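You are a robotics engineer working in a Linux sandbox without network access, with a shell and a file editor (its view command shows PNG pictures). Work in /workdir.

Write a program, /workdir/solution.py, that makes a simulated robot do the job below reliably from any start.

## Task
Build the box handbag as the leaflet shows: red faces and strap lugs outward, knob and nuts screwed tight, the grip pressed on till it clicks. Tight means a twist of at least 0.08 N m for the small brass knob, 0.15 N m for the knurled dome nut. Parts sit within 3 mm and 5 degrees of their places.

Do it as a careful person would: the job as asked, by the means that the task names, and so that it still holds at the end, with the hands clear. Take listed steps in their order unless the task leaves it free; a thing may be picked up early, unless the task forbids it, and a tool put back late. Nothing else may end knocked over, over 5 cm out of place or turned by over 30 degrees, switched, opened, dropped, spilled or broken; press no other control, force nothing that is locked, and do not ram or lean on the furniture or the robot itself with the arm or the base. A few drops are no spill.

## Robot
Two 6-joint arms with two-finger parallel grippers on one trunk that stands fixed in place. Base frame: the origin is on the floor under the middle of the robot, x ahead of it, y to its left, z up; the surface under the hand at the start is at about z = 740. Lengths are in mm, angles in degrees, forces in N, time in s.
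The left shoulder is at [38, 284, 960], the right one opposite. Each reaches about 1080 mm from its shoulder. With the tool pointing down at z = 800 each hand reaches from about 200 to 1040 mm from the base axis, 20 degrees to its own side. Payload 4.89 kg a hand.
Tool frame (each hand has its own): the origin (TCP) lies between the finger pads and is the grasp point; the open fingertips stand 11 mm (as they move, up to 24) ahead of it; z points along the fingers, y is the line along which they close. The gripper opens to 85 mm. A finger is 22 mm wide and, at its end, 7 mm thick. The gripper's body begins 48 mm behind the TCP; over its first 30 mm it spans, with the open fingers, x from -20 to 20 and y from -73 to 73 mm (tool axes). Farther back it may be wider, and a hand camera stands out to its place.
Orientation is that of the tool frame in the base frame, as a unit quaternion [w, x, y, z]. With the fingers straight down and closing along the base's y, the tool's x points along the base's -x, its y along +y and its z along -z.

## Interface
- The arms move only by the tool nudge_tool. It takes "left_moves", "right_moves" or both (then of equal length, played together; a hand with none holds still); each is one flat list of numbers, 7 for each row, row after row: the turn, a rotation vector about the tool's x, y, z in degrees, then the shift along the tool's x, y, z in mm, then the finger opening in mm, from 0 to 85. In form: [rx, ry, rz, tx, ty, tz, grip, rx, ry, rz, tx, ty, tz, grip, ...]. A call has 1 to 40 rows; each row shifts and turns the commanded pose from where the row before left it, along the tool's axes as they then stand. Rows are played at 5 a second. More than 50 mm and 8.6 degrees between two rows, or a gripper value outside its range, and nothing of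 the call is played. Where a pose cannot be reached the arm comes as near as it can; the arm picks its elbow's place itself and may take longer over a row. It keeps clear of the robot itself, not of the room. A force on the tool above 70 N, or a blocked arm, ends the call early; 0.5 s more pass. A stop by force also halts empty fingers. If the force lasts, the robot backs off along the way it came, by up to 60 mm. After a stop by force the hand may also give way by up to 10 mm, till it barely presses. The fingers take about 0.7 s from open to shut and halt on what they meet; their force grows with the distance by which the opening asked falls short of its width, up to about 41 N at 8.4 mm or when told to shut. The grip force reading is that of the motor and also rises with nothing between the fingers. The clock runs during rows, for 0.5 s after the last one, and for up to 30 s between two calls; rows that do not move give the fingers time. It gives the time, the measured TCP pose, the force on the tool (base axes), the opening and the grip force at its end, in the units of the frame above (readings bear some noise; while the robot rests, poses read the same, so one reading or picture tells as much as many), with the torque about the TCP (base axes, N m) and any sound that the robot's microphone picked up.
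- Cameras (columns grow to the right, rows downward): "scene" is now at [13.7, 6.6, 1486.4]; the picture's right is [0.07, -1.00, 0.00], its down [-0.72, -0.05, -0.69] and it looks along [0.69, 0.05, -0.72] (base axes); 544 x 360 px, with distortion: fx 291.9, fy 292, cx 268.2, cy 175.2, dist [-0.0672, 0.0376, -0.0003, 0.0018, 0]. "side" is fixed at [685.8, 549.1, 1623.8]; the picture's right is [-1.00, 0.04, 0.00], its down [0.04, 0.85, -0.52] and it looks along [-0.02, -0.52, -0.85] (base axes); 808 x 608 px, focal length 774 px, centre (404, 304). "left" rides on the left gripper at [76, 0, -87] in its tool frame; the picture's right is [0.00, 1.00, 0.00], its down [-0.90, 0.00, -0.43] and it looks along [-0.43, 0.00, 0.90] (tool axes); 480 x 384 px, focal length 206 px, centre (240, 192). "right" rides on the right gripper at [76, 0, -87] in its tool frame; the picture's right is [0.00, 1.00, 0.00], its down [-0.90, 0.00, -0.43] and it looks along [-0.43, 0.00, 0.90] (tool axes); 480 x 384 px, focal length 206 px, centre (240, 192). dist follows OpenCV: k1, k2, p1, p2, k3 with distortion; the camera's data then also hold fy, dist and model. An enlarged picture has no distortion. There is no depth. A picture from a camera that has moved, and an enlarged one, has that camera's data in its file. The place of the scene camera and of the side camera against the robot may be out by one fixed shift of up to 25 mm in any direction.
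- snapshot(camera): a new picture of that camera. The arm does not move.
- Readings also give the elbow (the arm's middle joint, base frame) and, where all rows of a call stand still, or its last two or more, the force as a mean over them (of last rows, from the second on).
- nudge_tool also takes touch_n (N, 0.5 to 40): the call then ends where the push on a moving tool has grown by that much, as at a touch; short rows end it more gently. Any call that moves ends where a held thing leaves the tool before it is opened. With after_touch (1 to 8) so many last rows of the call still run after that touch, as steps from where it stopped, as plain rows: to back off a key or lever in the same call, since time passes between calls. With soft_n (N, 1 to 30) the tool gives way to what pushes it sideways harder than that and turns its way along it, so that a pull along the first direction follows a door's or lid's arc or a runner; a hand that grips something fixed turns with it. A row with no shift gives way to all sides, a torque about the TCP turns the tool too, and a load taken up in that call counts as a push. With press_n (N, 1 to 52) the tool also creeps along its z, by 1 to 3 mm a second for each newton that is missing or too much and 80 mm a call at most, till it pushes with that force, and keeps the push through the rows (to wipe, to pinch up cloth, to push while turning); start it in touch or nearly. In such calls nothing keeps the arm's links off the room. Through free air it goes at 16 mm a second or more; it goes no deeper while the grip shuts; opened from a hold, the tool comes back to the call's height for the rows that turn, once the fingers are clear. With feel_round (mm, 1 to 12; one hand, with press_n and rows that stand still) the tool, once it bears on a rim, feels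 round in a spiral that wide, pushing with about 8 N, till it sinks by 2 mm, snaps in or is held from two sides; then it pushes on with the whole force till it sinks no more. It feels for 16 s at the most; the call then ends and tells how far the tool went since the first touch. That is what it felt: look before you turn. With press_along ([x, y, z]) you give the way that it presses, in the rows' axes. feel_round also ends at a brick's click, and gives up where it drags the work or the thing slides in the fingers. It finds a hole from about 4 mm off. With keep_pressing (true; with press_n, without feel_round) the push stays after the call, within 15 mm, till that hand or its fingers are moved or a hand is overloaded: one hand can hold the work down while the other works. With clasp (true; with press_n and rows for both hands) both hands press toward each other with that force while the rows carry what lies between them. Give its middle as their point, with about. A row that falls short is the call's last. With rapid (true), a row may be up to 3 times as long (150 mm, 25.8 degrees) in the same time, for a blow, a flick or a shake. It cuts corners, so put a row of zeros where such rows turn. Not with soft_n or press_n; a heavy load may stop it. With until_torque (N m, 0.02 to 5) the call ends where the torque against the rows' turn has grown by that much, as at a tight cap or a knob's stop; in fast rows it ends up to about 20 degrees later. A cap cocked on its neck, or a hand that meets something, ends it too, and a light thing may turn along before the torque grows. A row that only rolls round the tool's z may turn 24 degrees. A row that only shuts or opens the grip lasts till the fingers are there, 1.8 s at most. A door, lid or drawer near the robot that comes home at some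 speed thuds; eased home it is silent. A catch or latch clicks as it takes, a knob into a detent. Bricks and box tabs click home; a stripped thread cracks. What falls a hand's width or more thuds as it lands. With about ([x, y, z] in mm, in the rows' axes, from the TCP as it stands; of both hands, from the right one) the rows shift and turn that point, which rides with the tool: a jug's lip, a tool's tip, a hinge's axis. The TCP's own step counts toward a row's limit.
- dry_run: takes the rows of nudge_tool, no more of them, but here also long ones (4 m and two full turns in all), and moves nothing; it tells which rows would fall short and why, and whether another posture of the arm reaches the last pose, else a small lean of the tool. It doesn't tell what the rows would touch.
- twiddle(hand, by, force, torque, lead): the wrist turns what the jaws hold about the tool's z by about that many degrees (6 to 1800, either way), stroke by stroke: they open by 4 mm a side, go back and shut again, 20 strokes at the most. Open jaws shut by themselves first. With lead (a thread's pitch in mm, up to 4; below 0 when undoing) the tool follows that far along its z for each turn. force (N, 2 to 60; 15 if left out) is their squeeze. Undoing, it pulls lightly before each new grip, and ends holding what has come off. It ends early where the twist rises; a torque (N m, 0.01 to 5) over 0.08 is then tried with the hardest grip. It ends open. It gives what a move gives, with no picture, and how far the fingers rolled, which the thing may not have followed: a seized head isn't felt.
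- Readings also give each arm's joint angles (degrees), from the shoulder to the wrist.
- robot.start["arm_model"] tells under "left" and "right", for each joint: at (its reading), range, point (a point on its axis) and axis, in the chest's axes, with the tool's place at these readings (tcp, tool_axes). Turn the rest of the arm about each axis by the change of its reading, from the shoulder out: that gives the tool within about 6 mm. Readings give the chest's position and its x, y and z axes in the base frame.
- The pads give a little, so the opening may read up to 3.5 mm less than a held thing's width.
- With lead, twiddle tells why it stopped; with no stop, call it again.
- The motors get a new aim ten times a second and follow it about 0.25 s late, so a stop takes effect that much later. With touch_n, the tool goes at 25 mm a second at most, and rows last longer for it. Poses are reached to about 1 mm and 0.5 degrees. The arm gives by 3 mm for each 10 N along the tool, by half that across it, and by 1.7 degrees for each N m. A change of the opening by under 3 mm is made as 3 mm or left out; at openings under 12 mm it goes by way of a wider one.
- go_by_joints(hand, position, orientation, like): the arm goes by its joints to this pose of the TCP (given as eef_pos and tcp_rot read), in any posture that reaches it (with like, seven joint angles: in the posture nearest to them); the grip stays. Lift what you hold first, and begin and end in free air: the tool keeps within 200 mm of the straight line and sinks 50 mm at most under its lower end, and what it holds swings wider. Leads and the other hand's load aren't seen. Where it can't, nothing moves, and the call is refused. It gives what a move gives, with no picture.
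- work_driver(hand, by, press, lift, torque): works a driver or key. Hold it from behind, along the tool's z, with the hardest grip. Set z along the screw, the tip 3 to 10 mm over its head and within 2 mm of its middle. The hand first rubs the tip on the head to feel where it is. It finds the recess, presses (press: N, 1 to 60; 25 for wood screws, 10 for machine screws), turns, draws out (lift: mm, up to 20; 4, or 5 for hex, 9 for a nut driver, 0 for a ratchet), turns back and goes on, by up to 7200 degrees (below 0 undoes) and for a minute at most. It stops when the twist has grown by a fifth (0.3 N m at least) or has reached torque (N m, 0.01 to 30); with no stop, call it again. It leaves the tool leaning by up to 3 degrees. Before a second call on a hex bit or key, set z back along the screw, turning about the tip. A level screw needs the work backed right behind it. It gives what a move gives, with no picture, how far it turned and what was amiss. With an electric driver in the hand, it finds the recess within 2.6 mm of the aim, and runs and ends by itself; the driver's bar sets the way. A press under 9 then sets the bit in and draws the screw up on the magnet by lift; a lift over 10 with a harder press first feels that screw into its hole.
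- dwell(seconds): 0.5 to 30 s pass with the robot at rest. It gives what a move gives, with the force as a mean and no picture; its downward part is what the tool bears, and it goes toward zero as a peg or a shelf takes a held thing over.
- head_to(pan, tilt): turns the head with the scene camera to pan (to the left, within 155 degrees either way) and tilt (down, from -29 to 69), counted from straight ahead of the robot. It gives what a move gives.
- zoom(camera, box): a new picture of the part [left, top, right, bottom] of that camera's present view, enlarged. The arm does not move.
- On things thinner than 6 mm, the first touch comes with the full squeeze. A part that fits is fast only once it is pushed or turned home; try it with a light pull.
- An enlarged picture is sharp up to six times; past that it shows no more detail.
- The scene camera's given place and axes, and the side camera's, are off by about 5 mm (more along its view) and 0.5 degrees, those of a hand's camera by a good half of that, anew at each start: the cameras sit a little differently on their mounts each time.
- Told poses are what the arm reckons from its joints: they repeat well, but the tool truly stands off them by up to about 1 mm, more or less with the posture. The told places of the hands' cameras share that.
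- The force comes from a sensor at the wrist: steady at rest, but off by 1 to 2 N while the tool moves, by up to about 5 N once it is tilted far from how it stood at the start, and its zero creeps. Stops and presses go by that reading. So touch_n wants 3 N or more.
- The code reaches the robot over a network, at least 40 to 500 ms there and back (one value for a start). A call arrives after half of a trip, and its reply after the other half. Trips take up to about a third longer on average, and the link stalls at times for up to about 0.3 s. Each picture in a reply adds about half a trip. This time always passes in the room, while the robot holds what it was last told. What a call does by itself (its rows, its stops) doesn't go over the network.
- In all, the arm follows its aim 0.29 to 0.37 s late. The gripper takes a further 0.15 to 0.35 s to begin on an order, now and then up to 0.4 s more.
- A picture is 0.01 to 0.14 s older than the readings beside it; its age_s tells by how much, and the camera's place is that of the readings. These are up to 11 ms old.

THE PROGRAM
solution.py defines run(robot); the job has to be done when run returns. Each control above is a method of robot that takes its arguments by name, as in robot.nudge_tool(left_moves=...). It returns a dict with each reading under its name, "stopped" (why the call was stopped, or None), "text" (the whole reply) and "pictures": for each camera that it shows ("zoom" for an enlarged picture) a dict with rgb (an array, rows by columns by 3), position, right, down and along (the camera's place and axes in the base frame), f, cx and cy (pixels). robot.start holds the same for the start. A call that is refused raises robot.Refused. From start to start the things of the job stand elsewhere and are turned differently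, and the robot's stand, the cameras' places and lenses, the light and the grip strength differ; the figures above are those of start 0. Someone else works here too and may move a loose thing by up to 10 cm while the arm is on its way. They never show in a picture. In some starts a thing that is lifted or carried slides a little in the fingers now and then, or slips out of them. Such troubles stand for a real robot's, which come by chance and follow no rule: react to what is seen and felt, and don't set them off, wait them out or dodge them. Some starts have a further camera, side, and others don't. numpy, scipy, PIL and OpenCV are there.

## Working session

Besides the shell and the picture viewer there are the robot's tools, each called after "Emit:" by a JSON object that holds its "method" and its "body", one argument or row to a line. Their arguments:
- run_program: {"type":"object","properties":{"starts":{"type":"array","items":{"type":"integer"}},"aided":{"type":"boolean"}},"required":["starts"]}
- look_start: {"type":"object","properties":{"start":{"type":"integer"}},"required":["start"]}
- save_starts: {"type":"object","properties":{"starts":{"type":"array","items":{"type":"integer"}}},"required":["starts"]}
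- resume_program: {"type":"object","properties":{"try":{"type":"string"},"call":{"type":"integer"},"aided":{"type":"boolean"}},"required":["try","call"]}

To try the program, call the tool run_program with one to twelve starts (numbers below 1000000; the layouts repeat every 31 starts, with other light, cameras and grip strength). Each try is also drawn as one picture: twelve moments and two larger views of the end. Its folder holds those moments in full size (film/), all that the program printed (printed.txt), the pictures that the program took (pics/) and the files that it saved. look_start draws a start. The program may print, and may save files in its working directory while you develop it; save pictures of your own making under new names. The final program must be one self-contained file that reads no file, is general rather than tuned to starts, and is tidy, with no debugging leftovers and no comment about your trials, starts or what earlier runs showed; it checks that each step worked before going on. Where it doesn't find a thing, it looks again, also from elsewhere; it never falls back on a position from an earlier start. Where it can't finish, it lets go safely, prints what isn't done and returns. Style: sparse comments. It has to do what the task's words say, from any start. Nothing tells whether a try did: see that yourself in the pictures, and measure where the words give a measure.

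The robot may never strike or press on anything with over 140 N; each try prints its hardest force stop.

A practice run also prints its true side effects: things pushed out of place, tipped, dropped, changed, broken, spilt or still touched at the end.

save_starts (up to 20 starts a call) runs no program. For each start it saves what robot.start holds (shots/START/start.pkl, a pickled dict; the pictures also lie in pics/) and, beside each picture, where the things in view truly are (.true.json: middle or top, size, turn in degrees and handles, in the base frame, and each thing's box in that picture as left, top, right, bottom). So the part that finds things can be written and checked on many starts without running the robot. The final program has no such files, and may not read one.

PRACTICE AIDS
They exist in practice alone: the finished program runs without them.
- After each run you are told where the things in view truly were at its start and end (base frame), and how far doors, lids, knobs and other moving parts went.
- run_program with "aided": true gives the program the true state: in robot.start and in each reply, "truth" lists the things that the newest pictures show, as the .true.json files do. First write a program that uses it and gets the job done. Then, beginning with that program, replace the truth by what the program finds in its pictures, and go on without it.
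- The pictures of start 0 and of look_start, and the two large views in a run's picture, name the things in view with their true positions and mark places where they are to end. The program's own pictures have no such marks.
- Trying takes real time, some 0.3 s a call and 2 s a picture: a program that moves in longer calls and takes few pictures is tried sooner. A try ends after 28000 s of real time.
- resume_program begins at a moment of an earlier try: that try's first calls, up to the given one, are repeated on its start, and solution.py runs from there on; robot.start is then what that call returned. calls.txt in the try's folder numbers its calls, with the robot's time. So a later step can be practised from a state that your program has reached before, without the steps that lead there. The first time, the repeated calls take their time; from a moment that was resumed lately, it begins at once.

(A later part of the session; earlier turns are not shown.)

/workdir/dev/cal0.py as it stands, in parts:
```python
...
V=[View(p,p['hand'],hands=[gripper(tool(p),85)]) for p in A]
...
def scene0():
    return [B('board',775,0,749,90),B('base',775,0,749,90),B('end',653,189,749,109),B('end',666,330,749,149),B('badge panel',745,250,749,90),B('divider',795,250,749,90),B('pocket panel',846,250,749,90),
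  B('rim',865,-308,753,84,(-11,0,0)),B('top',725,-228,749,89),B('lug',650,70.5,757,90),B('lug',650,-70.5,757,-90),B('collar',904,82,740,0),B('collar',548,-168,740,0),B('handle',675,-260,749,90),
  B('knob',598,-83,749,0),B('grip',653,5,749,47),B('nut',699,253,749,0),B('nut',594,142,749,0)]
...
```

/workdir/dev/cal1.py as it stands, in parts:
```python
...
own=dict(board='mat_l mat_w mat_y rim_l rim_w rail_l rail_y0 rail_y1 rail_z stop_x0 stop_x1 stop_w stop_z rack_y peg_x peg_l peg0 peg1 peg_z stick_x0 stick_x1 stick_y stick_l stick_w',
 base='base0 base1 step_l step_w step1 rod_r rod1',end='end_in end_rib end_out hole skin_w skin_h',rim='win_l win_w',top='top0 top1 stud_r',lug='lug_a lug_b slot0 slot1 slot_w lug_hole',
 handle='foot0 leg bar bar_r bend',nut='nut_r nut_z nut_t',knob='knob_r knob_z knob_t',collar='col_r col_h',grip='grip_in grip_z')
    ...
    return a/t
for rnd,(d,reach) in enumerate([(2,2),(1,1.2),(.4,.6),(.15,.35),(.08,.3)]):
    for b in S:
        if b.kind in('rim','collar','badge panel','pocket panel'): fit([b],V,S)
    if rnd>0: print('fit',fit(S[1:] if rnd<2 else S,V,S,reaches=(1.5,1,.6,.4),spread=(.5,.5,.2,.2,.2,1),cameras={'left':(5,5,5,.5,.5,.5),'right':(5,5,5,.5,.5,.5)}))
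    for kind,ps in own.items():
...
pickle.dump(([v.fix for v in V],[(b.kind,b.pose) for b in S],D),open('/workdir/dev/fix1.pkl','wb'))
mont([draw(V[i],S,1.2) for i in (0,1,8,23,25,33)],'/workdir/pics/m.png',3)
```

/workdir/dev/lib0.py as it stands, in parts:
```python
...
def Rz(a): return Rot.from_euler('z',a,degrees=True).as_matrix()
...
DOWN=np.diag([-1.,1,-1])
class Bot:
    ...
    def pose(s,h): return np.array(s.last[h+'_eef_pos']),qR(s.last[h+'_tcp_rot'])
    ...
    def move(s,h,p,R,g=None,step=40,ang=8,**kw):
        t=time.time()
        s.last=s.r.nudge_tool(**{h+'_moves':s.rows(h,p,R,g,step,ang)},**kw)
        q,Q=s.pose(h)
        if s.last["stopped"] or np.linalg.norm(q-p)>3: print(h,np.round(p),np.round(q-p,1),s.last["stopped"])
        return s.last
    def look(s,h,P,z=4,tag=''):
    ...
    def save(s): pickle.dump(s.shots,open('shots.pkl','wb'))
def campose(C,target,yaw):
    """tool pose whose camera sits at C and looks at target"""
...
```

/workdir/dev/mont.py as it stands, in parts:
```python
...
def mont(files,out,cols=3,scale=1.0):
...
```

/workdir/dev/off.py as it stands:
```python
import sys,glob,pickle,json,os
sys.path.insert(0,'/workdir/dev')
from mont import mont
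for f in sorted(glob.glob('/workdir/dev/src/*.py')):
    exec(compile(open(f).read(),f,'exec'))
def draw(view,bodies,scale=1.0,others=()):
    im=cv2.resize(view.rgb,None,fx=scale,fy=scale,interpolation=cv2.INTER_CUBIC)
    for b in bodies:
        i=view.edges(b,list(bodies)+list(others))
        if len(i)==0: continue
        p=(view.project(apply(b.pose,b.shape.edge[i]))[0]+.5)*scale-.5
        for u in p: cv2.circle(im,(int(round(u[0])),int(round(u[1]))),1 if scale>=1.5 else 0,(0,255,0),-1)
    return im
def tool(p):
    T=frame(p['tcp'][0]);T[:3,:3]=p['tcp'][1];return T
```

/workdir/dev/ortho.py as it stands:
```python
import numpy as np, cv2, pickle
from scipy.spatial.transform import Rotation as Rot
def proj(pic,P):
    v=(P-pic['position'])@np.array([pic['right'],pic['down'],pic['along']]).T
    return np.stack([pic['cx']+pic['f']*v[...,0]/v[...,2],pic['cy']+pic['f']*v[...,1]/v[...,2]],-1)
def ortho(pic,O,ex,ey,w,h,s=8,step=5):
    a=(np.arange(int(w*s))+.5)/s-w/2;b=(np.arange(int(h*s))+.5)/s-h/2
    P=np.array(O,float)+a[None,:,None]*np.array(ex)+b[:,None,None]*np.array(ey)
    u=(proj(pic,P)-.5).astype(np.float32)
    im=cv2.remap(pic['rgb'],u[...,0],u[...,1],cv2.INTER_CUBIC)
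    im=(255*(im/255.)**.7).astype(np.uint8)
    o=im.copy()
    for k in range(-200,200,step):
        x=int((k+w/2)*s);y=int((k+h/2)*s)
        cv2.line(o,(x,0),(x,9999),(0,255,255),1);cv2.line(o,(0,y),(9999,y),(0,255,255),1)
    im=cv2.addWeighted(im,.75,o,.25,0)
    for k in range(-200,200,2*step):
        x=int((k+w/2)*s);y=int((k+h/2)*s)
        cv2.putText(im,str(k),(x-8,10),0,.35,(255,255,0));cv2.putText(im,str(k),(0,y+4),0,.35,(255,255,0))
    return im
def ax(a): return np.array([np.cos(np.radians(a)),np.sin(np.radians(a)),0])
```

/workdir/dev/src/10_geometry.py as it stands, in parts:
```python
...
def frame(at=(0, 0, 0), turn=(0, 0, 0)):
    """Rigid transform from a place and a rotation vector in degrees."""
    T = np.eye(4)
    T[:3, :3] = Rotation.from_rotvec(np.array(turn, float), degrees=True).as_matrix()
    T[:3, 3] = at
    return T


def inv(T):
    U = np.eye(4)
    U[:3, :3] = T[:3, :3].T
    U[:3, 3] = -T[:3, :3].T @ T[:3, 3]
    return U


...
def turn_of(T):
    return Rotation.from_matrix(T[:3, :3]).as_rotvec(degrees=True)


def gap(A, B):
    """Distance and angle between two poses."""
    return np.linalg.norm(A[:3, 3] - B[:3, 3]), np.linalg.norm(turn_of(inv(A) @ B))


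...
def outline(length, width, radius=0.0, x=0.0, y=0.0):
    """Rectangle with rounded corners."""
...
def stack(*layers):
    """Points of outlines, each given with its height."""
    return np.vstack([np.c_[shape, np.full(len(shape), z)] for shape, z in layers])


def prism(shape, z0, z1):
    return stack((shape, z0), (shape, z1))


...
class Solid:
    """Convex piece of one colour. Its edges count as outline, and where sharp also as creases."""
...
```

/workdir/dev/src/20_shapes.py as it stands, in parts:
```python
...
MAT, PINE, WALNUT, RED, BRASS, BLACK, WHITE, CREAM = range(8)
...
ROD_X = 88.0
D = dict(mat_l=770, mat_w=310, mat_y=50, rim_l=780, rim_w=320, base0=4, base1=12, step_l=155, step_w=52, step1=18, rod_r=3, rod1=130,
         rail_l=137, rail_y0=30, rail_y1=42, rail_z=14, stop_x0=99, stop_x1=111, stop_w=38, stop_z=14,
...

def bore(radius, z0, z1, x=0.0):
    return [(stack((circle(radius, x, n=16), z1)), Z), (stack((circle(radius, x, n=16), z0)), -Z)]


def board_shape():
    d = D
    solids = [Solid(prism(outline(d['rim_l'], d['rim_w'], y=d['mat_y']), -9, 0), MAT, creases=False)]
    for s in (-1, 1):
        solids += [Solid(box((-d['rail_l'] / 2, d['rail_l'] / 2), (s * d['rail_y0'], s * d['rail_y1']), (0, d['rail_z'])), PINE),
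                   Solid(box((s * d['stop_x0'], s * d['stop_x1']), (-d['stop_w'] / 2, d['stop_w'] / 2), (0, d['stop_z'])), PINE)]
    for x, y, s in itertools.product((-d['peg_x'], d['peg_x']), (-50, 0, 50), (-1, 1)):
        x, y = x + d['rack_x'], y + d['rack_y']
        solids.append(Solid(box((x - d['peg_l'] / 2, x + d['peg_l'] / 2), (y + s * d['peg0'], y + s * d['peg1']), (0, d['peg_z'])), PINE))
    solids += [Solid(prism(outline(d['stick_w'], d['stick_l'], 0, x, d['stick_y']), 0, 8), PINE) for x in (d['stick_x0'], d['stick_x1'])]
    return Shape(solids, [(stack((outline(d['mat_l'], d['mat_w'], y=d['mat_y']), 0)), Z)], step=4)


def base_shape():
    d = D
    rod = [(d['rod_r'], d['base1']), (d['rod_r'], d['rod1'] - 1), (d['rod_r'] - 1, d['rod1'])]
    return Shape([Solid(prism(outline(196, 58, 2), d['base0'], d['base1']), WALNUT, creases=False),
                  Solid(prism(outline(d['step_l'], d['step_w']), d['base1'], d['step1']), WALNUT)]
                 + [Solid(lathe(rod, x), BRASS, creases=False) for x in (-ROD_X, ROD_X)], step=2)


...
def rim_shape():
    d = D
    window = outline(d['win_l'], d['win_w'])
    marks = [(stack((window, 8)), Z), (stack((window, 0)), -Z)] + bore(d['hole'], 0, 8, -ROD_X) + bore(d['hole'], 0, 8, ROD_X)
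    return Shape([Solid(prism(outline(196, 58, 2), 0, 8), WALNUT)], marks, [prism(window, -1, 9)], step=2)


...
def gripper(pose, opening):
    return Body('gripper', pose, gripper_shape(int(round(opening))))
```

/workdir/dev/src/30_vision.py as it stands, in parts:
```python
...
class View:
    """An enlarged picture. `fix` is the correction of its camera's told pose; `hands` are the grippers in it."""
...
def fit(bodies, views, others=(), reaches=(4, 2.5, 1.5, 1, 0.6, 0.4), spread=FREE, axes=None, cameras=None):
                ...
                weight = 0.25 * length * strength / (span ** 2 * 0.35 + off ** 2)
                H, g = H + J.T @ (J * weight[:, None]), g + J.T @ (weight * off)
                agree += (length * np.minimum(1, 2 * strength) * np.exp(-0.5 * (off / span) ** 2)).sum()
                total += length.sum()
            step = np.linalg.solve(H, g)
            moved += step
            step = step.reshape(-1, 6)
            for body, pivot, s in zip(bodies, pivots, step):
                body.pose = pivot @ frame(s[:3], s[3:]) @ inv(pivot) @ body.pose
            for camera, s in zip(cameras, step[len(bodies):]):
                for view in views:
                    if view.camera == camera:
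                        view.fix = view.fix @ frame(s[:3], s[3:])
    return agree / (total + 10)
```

View /workdir/pics/m.png

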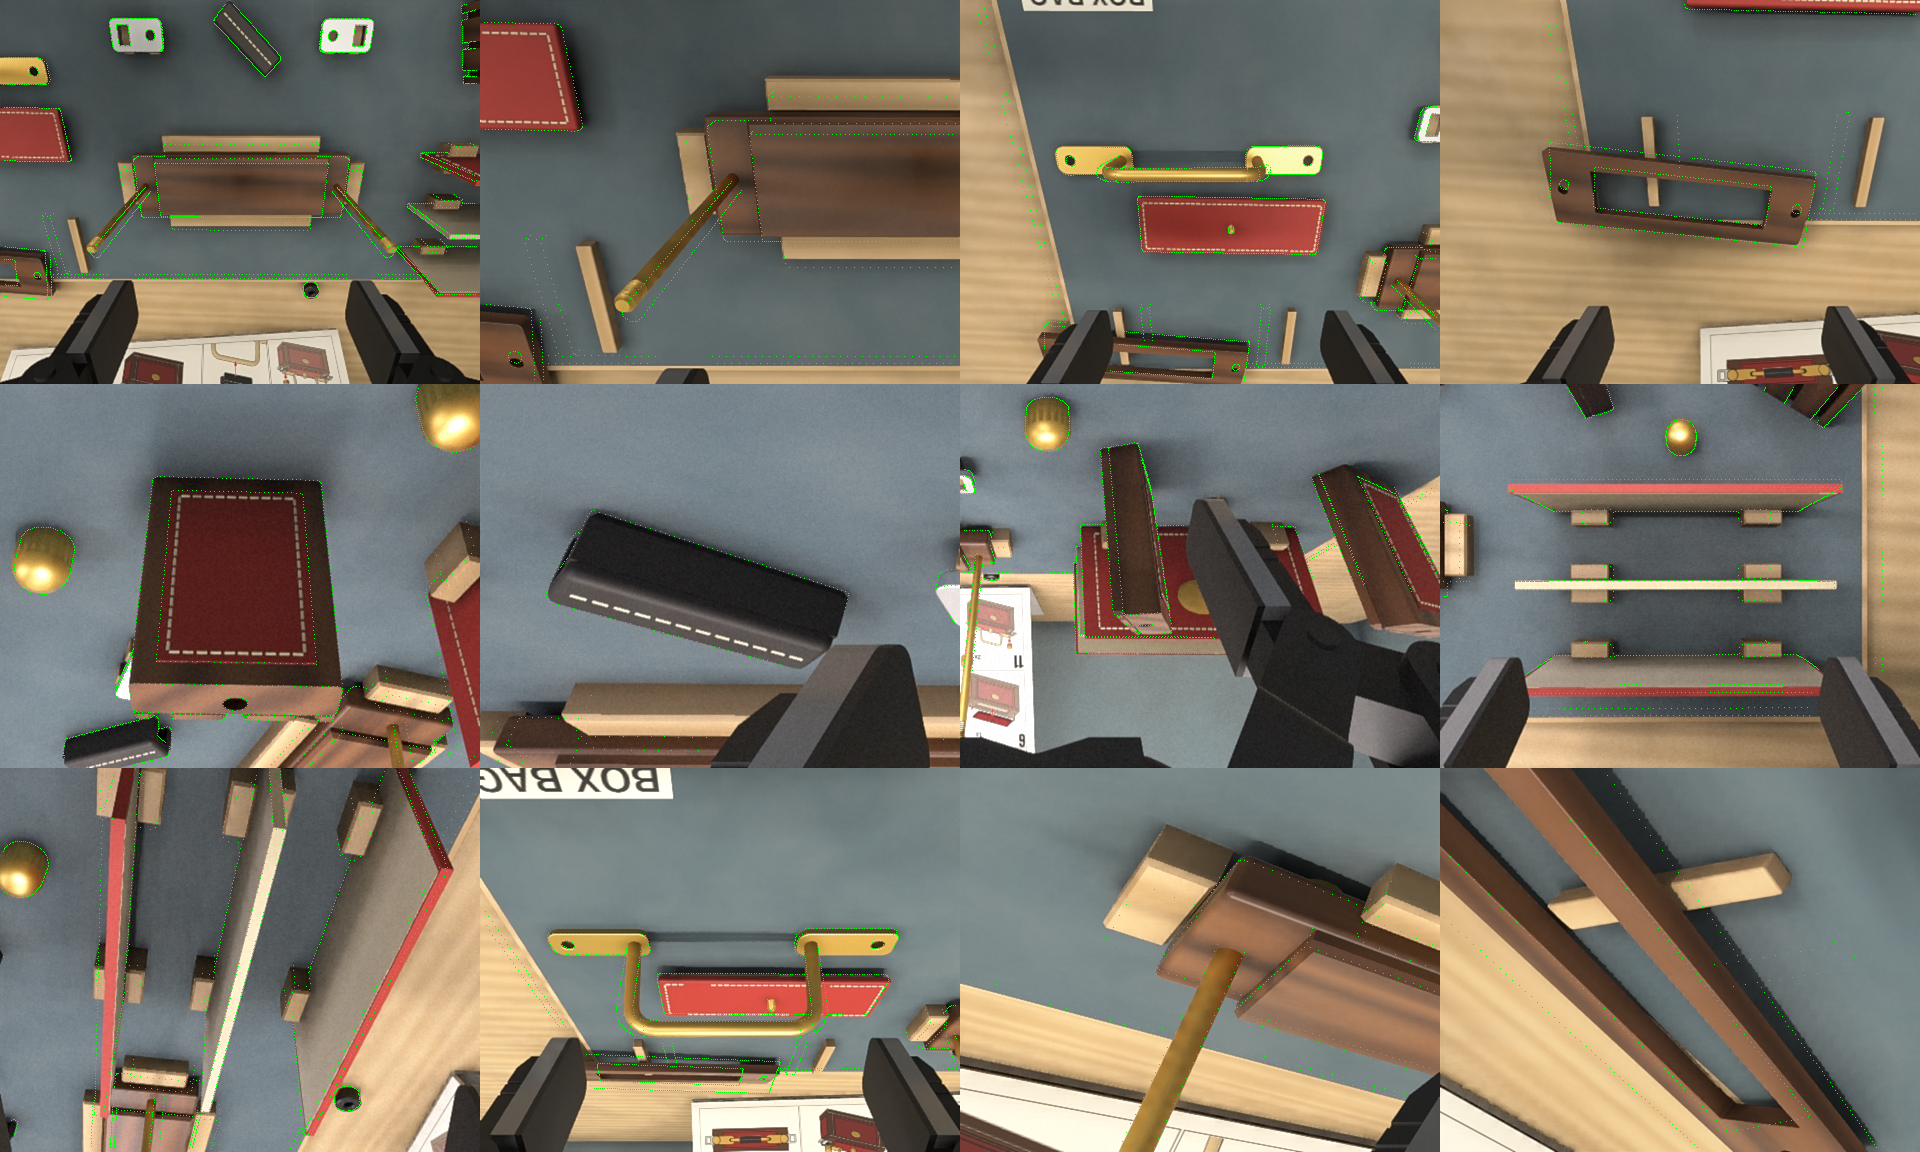

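```bash
cd /workdir/dev; python3 - <<'E'
import re
p='src/10_geometry.py';s=open(p).read()
s=s.replace('''def gap(A, B):''','''def rigid(T):
    """The same pose without rounding errors in its axes."""
    return frame(T[:3, 3], turn_of(T))


def gap(A, B):''')
open(p,'w').write(s)
p='src/30_vision.py';s=open(p).read()
s=s.replace("body.pose = pivot @ frame(s[:3], s[3:]) @ inv(pivot) @ body.pose","body.pose = rigid(pivot @ frame(s[:3], s[3:]) @ inv(pivot) @ body.pose)")
open(p,'w').write(s)
E
time python3 cal1.py
```

```text
board 0.69; base 0.74; rim 0.48; handle 0.81; 
fit 0.7767943249981901
board 0.67; base 0.68; end 0.77; rim 0.39; top 0.73; lug 0.79; handle 0.76; nut 0.59; knob 0.64; collar 0.76; grip 0.79; 
fit 0.7993740723450236
board 0.64; base 0.55; end 0.71; rim 0.35; top 0.61; lug 0.72; handle 0.64; nut 0.49; knob 0.65; collar 0.74; grip 0.72; 
fit 0.8080257393133297
board 0.65; base 0.54; end 0.67; rim 0.34; top 0.58; lug 0.67; handle 0.61; nut 0.48; knob 0.68; collar 0.72; grip 0.66; 
fit 0.816049969859961
board 0.66; base 0.55; end 0.66; rim 0.34; top 0.59; lug 0.66; handle 0.61; nut 0.49; knob 0.64; collar 0.72; grip 0.62; 
{'mat_l': 752.3, 'mat_w': 321.54, 'mat_y': 45.08, 'rim_l': 752.3, 'rim_w': 321.7, 'base0': 11.01, 'base1': 16.86, 'step_l': 151.67, 'step_w': 57.45, 'step1': 20.71, 'rod_r': 2.85, 'rod1': 132.84, 'rail_l': 139.16, 'rail_y0': 30.84, 'rail_y1': 43.43, 'rail_z': 11.62, 'stop_x0': 100, 'stop_x1': 112.53, 'stop_w': 40, 'stop_z': 11.4, 'rack_x': 250, 'rack_y': -25, 'peg_x': 57, 'peg_l': 22, 'peg0': -5, 'peg1': 5, 'peg_z': 24, 'stick_x0': -177.92, 'stick_x1': -322.17, 'stick_y': -69.95, 'stick_l': 47.2, 'stick_w': 7.92, 'end_in': 5.52, 'end_rib': 10, 'end_out': 9.77, 'hole': 3.5, 'skin_w': 44.3, 'skin_h': 62.94, 'win_l': 134.07, 'win_w': 30.23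, 'top0': 5, 'top1': 11, 'plug_l': 130, 'plug_w': 28, 'stud_r': 2.15, 'lug_a': 8.6, 'lug_b': 30, 'slot0': 15.92, 'slot1': 25.23, 'slot_w': 14.08, 'lug_hole': 3.47, 'foot0': 42.69, 'leg': 48.4, 'bar': 56.15, 'bar_r': 3.92, 'bend': 17.03, 'nut_r': 10.48, 'nut_z': 11.11, 'nut_t': 3.15, 'knob_r': 8.98, 'knob_z': 12.09, 'knob_t': 6.1, 'col_r': 8.6, 'col_h': 3.5, 'grip_in': 4.27, 'grip_z': 11.32}
board [ 7.7017e+02 -5.0000e-02  7.4896e+02] [-0.1 -0.  90. ]
base [ 7.6892e+02 -3.0000e-02  7.4869e+02] [ 0.6  0.6 89.9]
end [653.33 189.37 748.96] [-1.000e-01  1.000e-01  1.086e+02]
end [666.45 330.41 748.71] [-1.000e-01 -0.000e+00  1.487e+02]
badge panel [745.41 250.29 749.39] [ 1.2  1.3 90. ]
divider [795.5  250.   749.71] [-0.2 -0.1 90. ]
pocket panel [845.48 250.09 750.05] [ 0.8  1.2 89.8]
rim [ 870.03 -308.15  747.89] [-12.7  -9.   83.2]
top [ 725.47 -228.75  748.81] [ 0.3  0.3 89. ]
lug [650.29  70.52 757.08] [-0.3 -0.4 90.2]
lug [650.21 -70.68 757.13] [ -0.1  -0.  -90. ]
collar [904.37  82.11 740.25] [ 0.8 -0.8  6. ]
collar [ 544.06 -165.24  745.03] [-4.4 -4.2  4.3]
handle [ 675.26 -260.14  749.08] [ 0.2  0.2 90.1]
knob [598.13 -83.37 749.38] [0.  0.  0.1]
grip [653.34   4.99 749.06] [ 0.5  0.2 46.9]
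nut [699.42 253.34 749.1 ] [-0.2 -0.1 -0.2]
nut [594.39 142.26 749.07] [ 0.1 -0.1  0.3]
left [ 1.78 -3.74  2.78] [-0.13  0.2   0.04]
right [-1.73 -2.67 -3.2 ] [ 0.22  0.18 -0.  ]
real	1m25.486s
user	1m39.068s
sys	0m0.312s
```

View /workdir/pics/m.png

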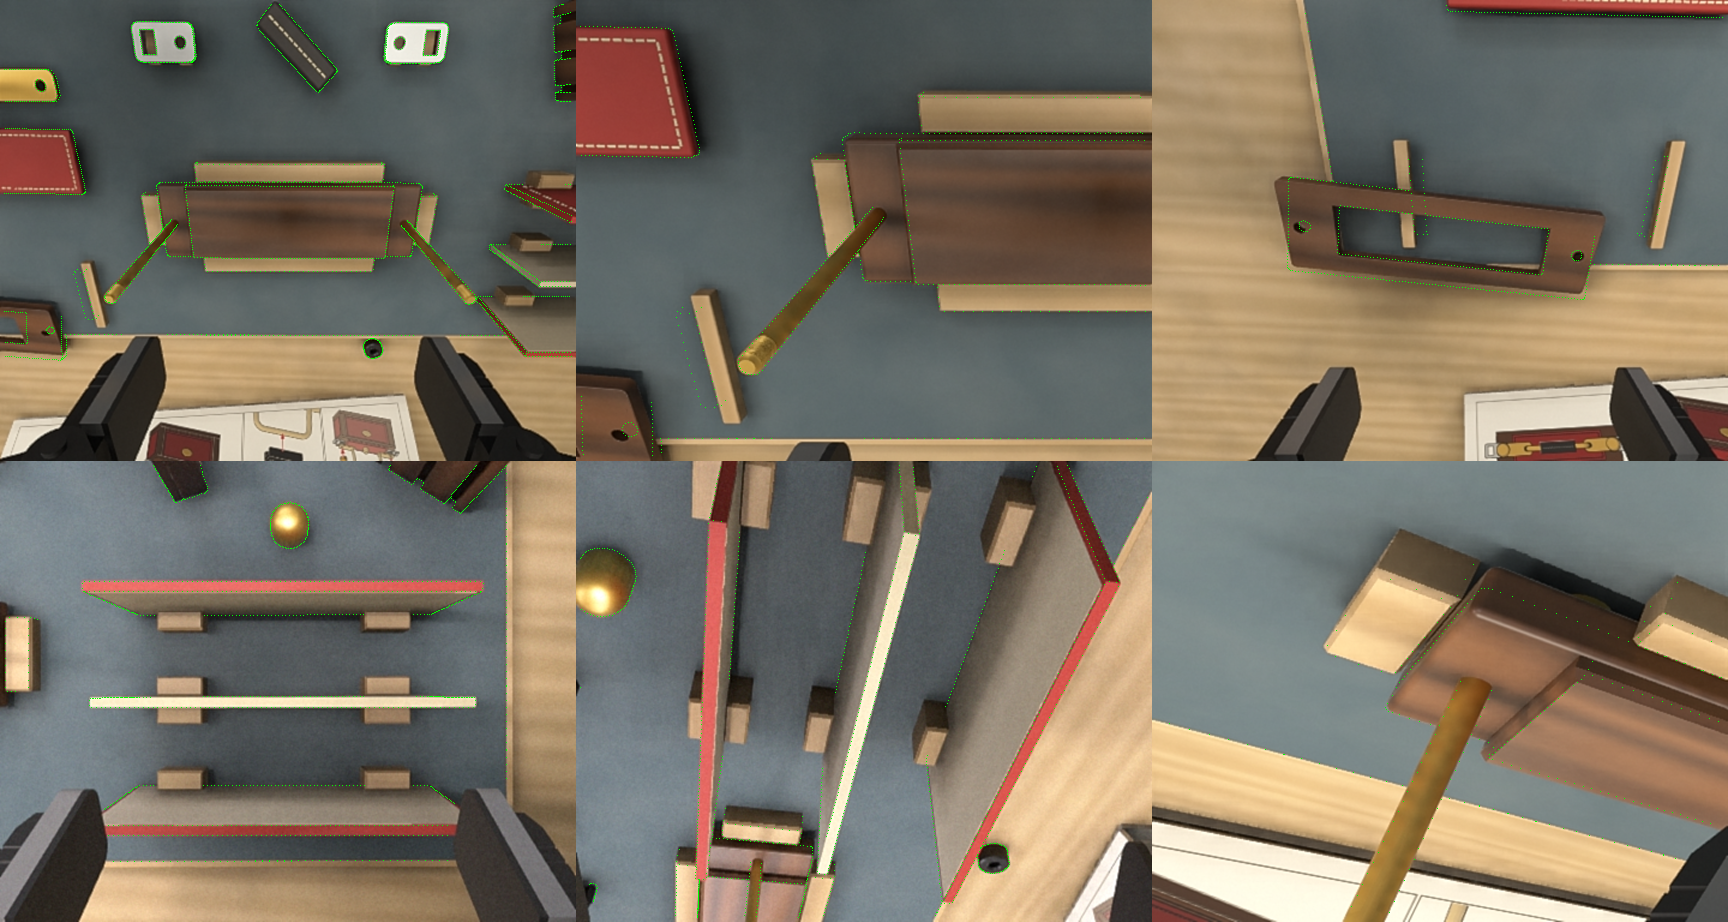

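```bash
cd /workdir; cat > dev/e1.py <<'E'
def run(robot):
    b=Bot(robot)
    def view(h,T,el,az,d,z,tag,more=()):
        T=np.array(T,float)
        C=T+d*(Rz(az)@np.array([-np.sin(np.radians(el)),0,np.cos(np.radians(el))]))
        p,R=campose(C,T,az+(0))
        q,Q=b.pose(h)
        if q[2]<950: b.move(h,[q[0],q[1],950],Q)
        b.move(h,[p[0],p[1],max(950,p[2])],R)
        b.move(h,p,R);b.last=robot.dwell(seconds=.5)
        b.look(h,T,z,tag)
        for P,z,t in more: b.look(h,P,z,t)
    b.move('left',[550,400,1075],DOWN)
    h='right'
    view(h,[770,0,790],0,0,260,2,'base',[([770,-88,770],4,''),([770,88,770],4,''),([770,-88,875],6,''),([770,88,875],6,'')])
    view(h,[770,-88,800],55,0,300,2,'base',[([770,-88,765],6,''),([770,-88,875],6,''),([770,88,765],6,''),([770,88,875],6,''),([770,-88,820],4,''),([770,-88,820],1,'')])
    view(h,[770,-88,800],55,90,260,2,'base',[([770,-88,765],6,''),([770,-88,875],6,''),([850,-200,755],3,'')])
    view(h,[850,-270,760],0,0,260,1.7,'rim',[([866,-220,760],4,''),([866,-390,760],4,'')])
    view(h,[850,-270,760],40,0,260,1.7,'rim',[([866,-220,760],4,''),([866,-390,760],4,'')])
    view(h,[600,-330,750],0,0,260,1.7,'corner')
    b.move(h,[600,-300,1100],DOWN)
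    b.look(h,[600,-300,750],1,'')
    b.move(h,[800,0,1150],Rz(150)@DOWN)
    b.look(h,[600,-300,750],1,'')
    b.save()
E
cat dev/lib0.py dev/e1.py > solution.py
```

```text
(no output)
```

Emit:
{"method": "run_program", "body": {
  "starts": [0],
  "aided": true
}}

```text
start 0: the program ran to its end; ended at 44 s after 50 calls; force stops 0; side effects: none; picture: runs/007_start0/film.png
truly, at the start (base frame, mm): walnut bag end middle [653.0, 189.0, 790.0], turned 109.0 degrees; walnut bag end middle [666.0, 330.0, 790.0], turned 149.0 degrees; badge leather panel middle [745.0, 250.0, 787.0], turned -90.0 degrees; cream divider middle [795.0, 250.0, 783.0], turned -90.0 degrees; pocket leather panel middle [847.0, 250.0, 787.0], turned 90.0 degrees; walnut bag rim middle [866.0, -308.0, 757.0], turned -96.0 degrees; leather bag top middle [725.0, -228.0, 758.0], turned 89.0 degrees; strap lug middle [650.0, 81.0, 759.0], turned 90.0 degrees; black collar middle [904.0, 82.0, 745.0], turned -178.0 degrees; strap lug middle [650.0, -81.0, 759.0], turned -90.0 degrees; black collar middle [548.0, -168.0, 745.0], turned -53.0 degrees; brass bag handle middle [675.0, -260.0, 779.0], turned -90.0 degrees; small brass knob middle [598.0, -83.0, 757.0], turned 180.0 degrees; black leather grip middle [653.0, 5.0, 757.0], turned -133.0 degrees; knurled dome nut middle [699.0, 253.0, 758.0], turned -90.0 degrees; knurled dome nut middle [594.0, 142.0, 758.0], turned 178.0 degrees
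truly, at the end (base frame, mm): walnut bag end middle [653.0, 189.0, 790.0], turned 109.0 degrees; walnut bag end middle [666.0, 330.0, 790.0], turned 149.0 degrees; badge leather panel middle [745.0, 250.0, 787.0], turned -90.0 degrees; cream divider middle [795.0, 250.0, 783.0], turned -90.0 degrees; pocket leather panel middle [847.0, 250.0, 787.0], turned 90.0 degrees; walnut bag rim middle [866.0, -308.0, 757.0], turned -96.0 degrees; leather bag top middle [725.0, -228.0, 758.0], turned 89.0 degrees; strap lug middle [650.0, 81.0, 759.0], turned 90.0 degrees; black collar middle [904.0, 82.0, 745.0], turned -178.0 degrees; strap lug middle [650.0, -81.0, 759.0], turned -90.0 degrees; black collar middle [548.0, -168.0, 745.0], turned -53.0 degrees; brass bag handle middle [675.0, -260.0, 779.0], turned -90.0 degrees; small brass knob middle [598.0, -83.0, 757.0], turned 180.0 degrees; black leather grip middle [653.0, 5.0, 757.0], turned -133.0 degrees; knurled dome nut middle [699.0, 253.0, 758.0], turned -90.0 degrees; knurled dome nut middle [594.0, 142.0, 758.0], turned 178.0 degrees
right [801.   0. 950.] [-36.  -42.2  18.7] None
right [801.   0. 939.] [-36.4 -41.6  29. ] None
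right [ 881. -270.  950.] [-23.1  14.2  -0.7] None
right [ 881. -270.  909.] [-23.1  13.1  38.6] None
right [ 800    0 1150] [-25.8 -38.6  -8.4] None
```

```bash
cd /workdir/dev; cat > cal2.py <<'E'
__name__='x'
exec(open('/workdir/dev/cal0.py').read())
from ortho import ortho
fx,ps,D1=pickle.load(open('/workdir/dev/fix1.pkl','rb'))
for v,f in zip(V,fx): v.fix=f
FIX={v.camera:v.fix for v in V}
A2=pickle.load(open('/workdir/runs/007_start0/shots.pkl','rb'))
W=[View(p,p['hand'],FIX[p['hand']],hands=[gripper(tool(p),85)]) for p in A2]
def pic(v): 
    P=v.pose;return dict(position=P[:3,3],right=P[:3,0],down=P[:3,1],along=P[:3,2],f=v.f,cx=v.centre[0]+.5,cy=v.centre[1]+.5,rgb=v.rgb)
E
python3 - <<'E'
exec(open('/workdir/dev/cal2.py').read())
ims=[ortho(pic(W[6]),[741,-88,765],-Y,-Z,70,44,8),ortho(pic(W[13]),[770,-98,765],X,-Z,70,44,8),ortho(pic(W[7]),[770,-88,875],-Y,-Z,35,22,16),
ortho(pic(W[1]),[770,-88,765],Y,X,112,88,5),ortho(pic(W[16]),[840,-250,757],Y,X,224,140,2.5,10),ortho(pic(V[22]),[795,250,765],Y,X,186,140,3,10),
ortho(pic(W[22]),[600,-330,749],Y,X,186,140,3,10),W[23].rgb,W[24].rgb]
mont(ims,'/workdir/pics/m.png',3,1.15)
E
```

```text
(no output)
```

View /workdir/pics/m.png

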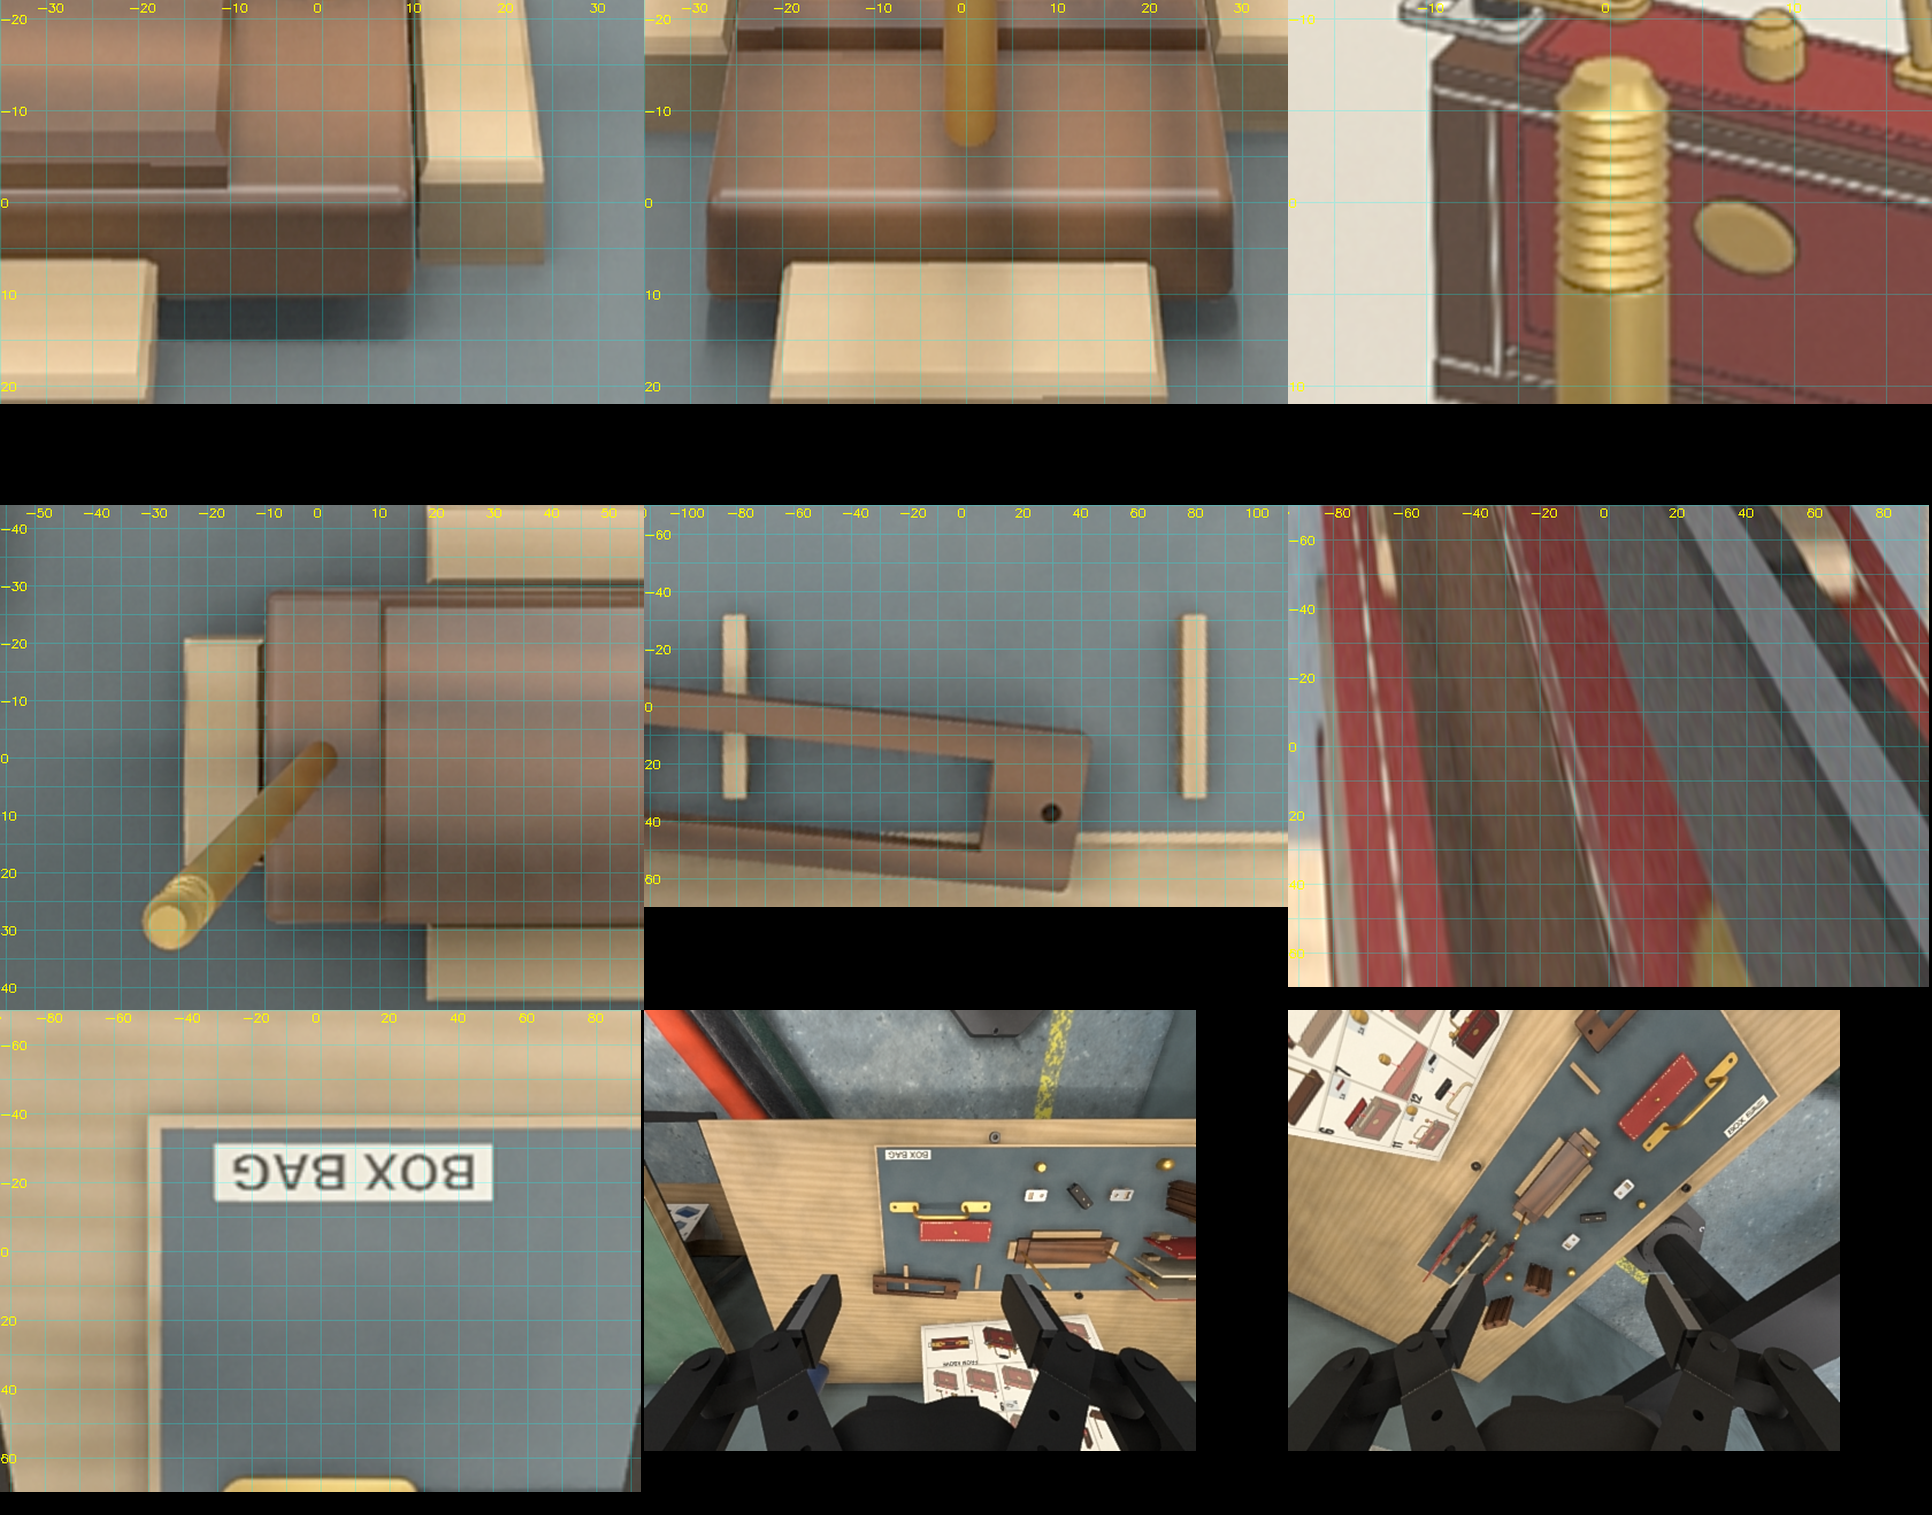

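```bash
cd /workdir/dev; python3 - <<'E'
p='src/20_shapes.py';s=open(p).read()
a=s.index('D = dict(');b=s.index('def bore')
s=s[:a]+'''D = dict(mat_l=752, mat_w=322, mat_y=45, rim_l=760, rim_w=330, base0=6, base1=18, step_l=155.2, step_w=56, step1=22, rod_r=3, rod1=133,
         rail_l=140, rail_y0=30, rail_y1=43, rail_z=12, stop_x0=99, stop_x1=112, stop_w=42, stop_z=12,
         rack_x=250, rack_y=-25, peg_x=50, peg_l=22, peg0=2.5, peg1=10.5, peg_z=16, stick_x0=-170, stick_x1=-330, stick_y=-70, stick_l=64, stick_w=8,
         end_in=5.5, end_rib=10, end_out=9.8, hole=3.5, skin_w=44, skin_h=66, win_l=132, win_w=31, top0=5, top1=11, plug_l=130, plug_w=28,
         stud_r=2.1, lug_a=8.7, lug_b=30, slot0=16, slot1=25.2, slot_w=14, lug_hole=3.6, foot0=42.7, leg=48.4, bar=56.2, bar_r=4, bend=15,
         nut_r=10.4, nut_z=11, nut_t=3.2, knob_r=9, knob_z=12, knob_t=6, col_r=8.7, col_h=3.5, grip_in=4.25, grip_z=11.3, rim_r=2, base_r=2, rest0=72, rest1=92, rest_l=16)


'''+s[b:]
s=s.replace("(d['rod_r'], d['rod1'] - 1), (d['rod_r'] - 1, d['rod1'])]","(d['rod_r'], d['rod1'] - 1.7), (d['rod_r'] - 1, d['rod1'])]")
s=s.replace("Solid(prism(outline(196, 58, 2), d['base0'], d['base1']), WALNUT, creases=False)","Solid(slab(196, 58, d['base0'], d['base1'], d['base_r']), WALNUT, creases=False)")
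s=s.replace("def bore(",'''def slab(length, width, z0, z1, radius):
    """Plate with all edges rounded."""
    layers = [(outline(length - 2 * a, width - 2 * a, radius - a), b) for a, b in radius * np.array([(0, 1), (0.3, 0.3), (0.9, 0)])]
    return stack(*[(shape, z) for shape, b in layers for z in (z0 + b, z1 - b)])


def bore(''')
s=s.replace("    solids += [Solid(prism(outline(d['stick_w']","    solids += [Solid(prism(outline(8, d['rest_l'], 0, s * x, 120), 0, 8), PINE) for s in (-1, 1) for x in (d['rest0'], d['rest1'])]\n    solids += [Solid(prism(outline(d['stick_w']")
s=s.replace("Solid(prism(outline(196, 58, 2), 0, 8), WALNUT)]","Solid(prism(outline(196, 58, d['rim_r']), 0, 8), WALNUT)]")
open(p,'w').write(s)
E
python3 - <<'E'
exec(open('/workdir/dev/cal2.py').read())
V=V+W
S=scene0()
for b in S[:2]: b.pose[0,3]=770
S[7].pose=frame((865,-308,753),(0,0,84))@frame(turn=(11,0,0))
print(fit([S[7]],V,S),S[7].middle,turn_of(S[7].pose))
src=open('/workdir/dev/cal1.py').read()
exec(src[src.index('own='):src.index('for rnd')])
own['board']='rail_l rail_y0 rail_y1 rail_z stop_x0 stop_x1 stop_w stop_z peg_x peg_l peg0 peg1 peg_z rest0 rest1 rest_l'
own['base']+=' base_r';own['rim']+=' rim_r'
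exec(src[src.index('for rnd'):].replace("[(2,2),(1,1.2),(.4,.6),(.15,.35),(.08,.3)]","[(.7,1.),(.4,.6),(.15,.35),(.08,.3)]").replace("if rnd>0: print","if 1: print").replace("fix1.pkl","fix2.pkl").replace("(0,1,8,23,25,33)","(23,37,43,53,56,29)"))
E
```

```text
0.8004783724936286 [ 866.78395201 -308.37941133  757.37583826] [ 7.70333249  8.52113725 83.50449607]
fit 0.7947773765661376
board 0.54; base 0.65; rim 0.77; handle 0.71; 
fit 0.8389215148010117
board 0.52; base 0.64; end 0.66; rim 0.76; top 0.62; lug 0.76; handle 0.67; nut 0.51; knob 0.62; collar 0.73; grip 0.76; 
fit 0.8190083963259229
board 0.52; base 0.61; end 0.63; rim 0.73; top 0.6; lug 0.74; handle 0.66; nut 0.47; knob 0.6; collar 0.72; grip 0.73; 
fit 0.8209757616718051
board 0.52; base 0.61; end 0.62; rim 0.73; top 0.6; lug 0.73; handle 0.66; nut 0.48; knob 0.59; collar 0.72; grip 0.72; 
{'mat_l': 752, 'mat_w': 322, 'mat_y': 45, 'rim_l': 760, 'rim_w': 330, 'base0': 4.53, 'base1': 16.98, 'step_l': 152.4, 'step_w': 53.2, 'step1': 21.92, 'rod_r': 2.92, 'rod1': 133.93, 'rail_l': 139.08, 'rail_y0': 30.85, 'rail_y1': 43.53, 'rail_z': 11.76, 'stop_x0': 99.92, 'stop_x1': 112.7, 'stop_w': 39.82, 'stop_z': 11.46, 'rack_x': 250, 'rack_y': -25, 'peg_x': 51.74, 'peg_l': 18.05, 'peg0': 2.18, 'peg1': 12.13, 'peg_z': 16.78, 'stick_x0': -170, 'stick_x1': -330, 'stick_y': -70, 'stick_l': 64, 'stick_w': 8, 'end_in': 5.5, 'end_rib': 10, 'end_out': 9.8, 'hole': 3.5, 'skin_w': 44.23, 'skin_h': 66.07, 'win_l': 132.55, 'win_w': 33.95, 'top0': 5, 'top1': 10.77, 'plug_l': 130, 'plug_w': 28, 'stud_r': 1.78, 'lug_a': 8.7, 'lug_b': 30, 'slot0': 15.93, 'slot1': 25.1, 'slot_w': 14, 'lug_hole': 3.37, 'foot0': 42.63, 'leg': 48.33, 'bar': 56.3, 'bar_r': 3.85, 'bend': 16.15, 'nut_r': 10.48, 'nut_z': 10.92, 'nut_t': 1.56, 'knob_r': 8.9, 'knob_z':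 11.92, 'knob_t': 6.08, 'col_r': 8.62, 'col_h': 3.5, 'grip_in': 4.25, 'grip_z': 11.3, 'rim_r': 3.03, 'base_r': 2, 'rest0': 69.37, 'rest1': 89.9, 'rest_l': 19.56}
board [ 7.7021e+02 -1.1000e-01  7.4877e+02] [-0.1 -0.  90. ]
base [7.7029e+02 3.0000e-02 7.4832e+02] [-0.1 -0.  90. ]
end [653.3  189.39 748.94] [-0.000e+00  1.000e-01  1.086e+02]
end [666.32 330.56 748.76] [ 0.000e+00 -1.000e-01  1.488e+02]
badge panel [745.43 250.33 749.46] [ 1.1  1.3 90. ]
divider [795.54 250.37 750.08] [-0.1 -0.3 90. ]
pocket panel [845.78 250.46 750.15] [ 0.9  0.8 90. ]
rim [ 866.   -308.34  753.51] [ 7.8  8.5 83.6]
top [ 725.07 -228.21  749.75] [-0.6 -0.9 88.9]
lug [650.32  70.54 756.97] [-0.3 -0.5 90.2]
lug [650.16 -70.43 756.98] [ -0.3   0.3 -89.9]
collar [904.29  81.98 740.25] [ -0.9   0.7 -11.7]
collar [ 548.68 -168.71  739.97] [-4.5 -3.8  2.1]
handle [ 675.29 -260.08  749.02] [ 0.  -0.1 90.1]
knob [598.02 -83.   749.41] [-0.   0.   0.4]
grip [653.23   5.22 749.1 ] [ 0.3  0.2 46.9]
nut [699.39 253.31 749.13] [-0.2 -0.2 -0.4]
nut [594.39 142.3  749.49] [ 0.1 -0.1  0.4]
left [ 1.66 -3.87  2.69] [-0.14  0.23  0.05]
right [-1.05 -2.99 -3.31] [ 0.14  0.07 -0.01]
```

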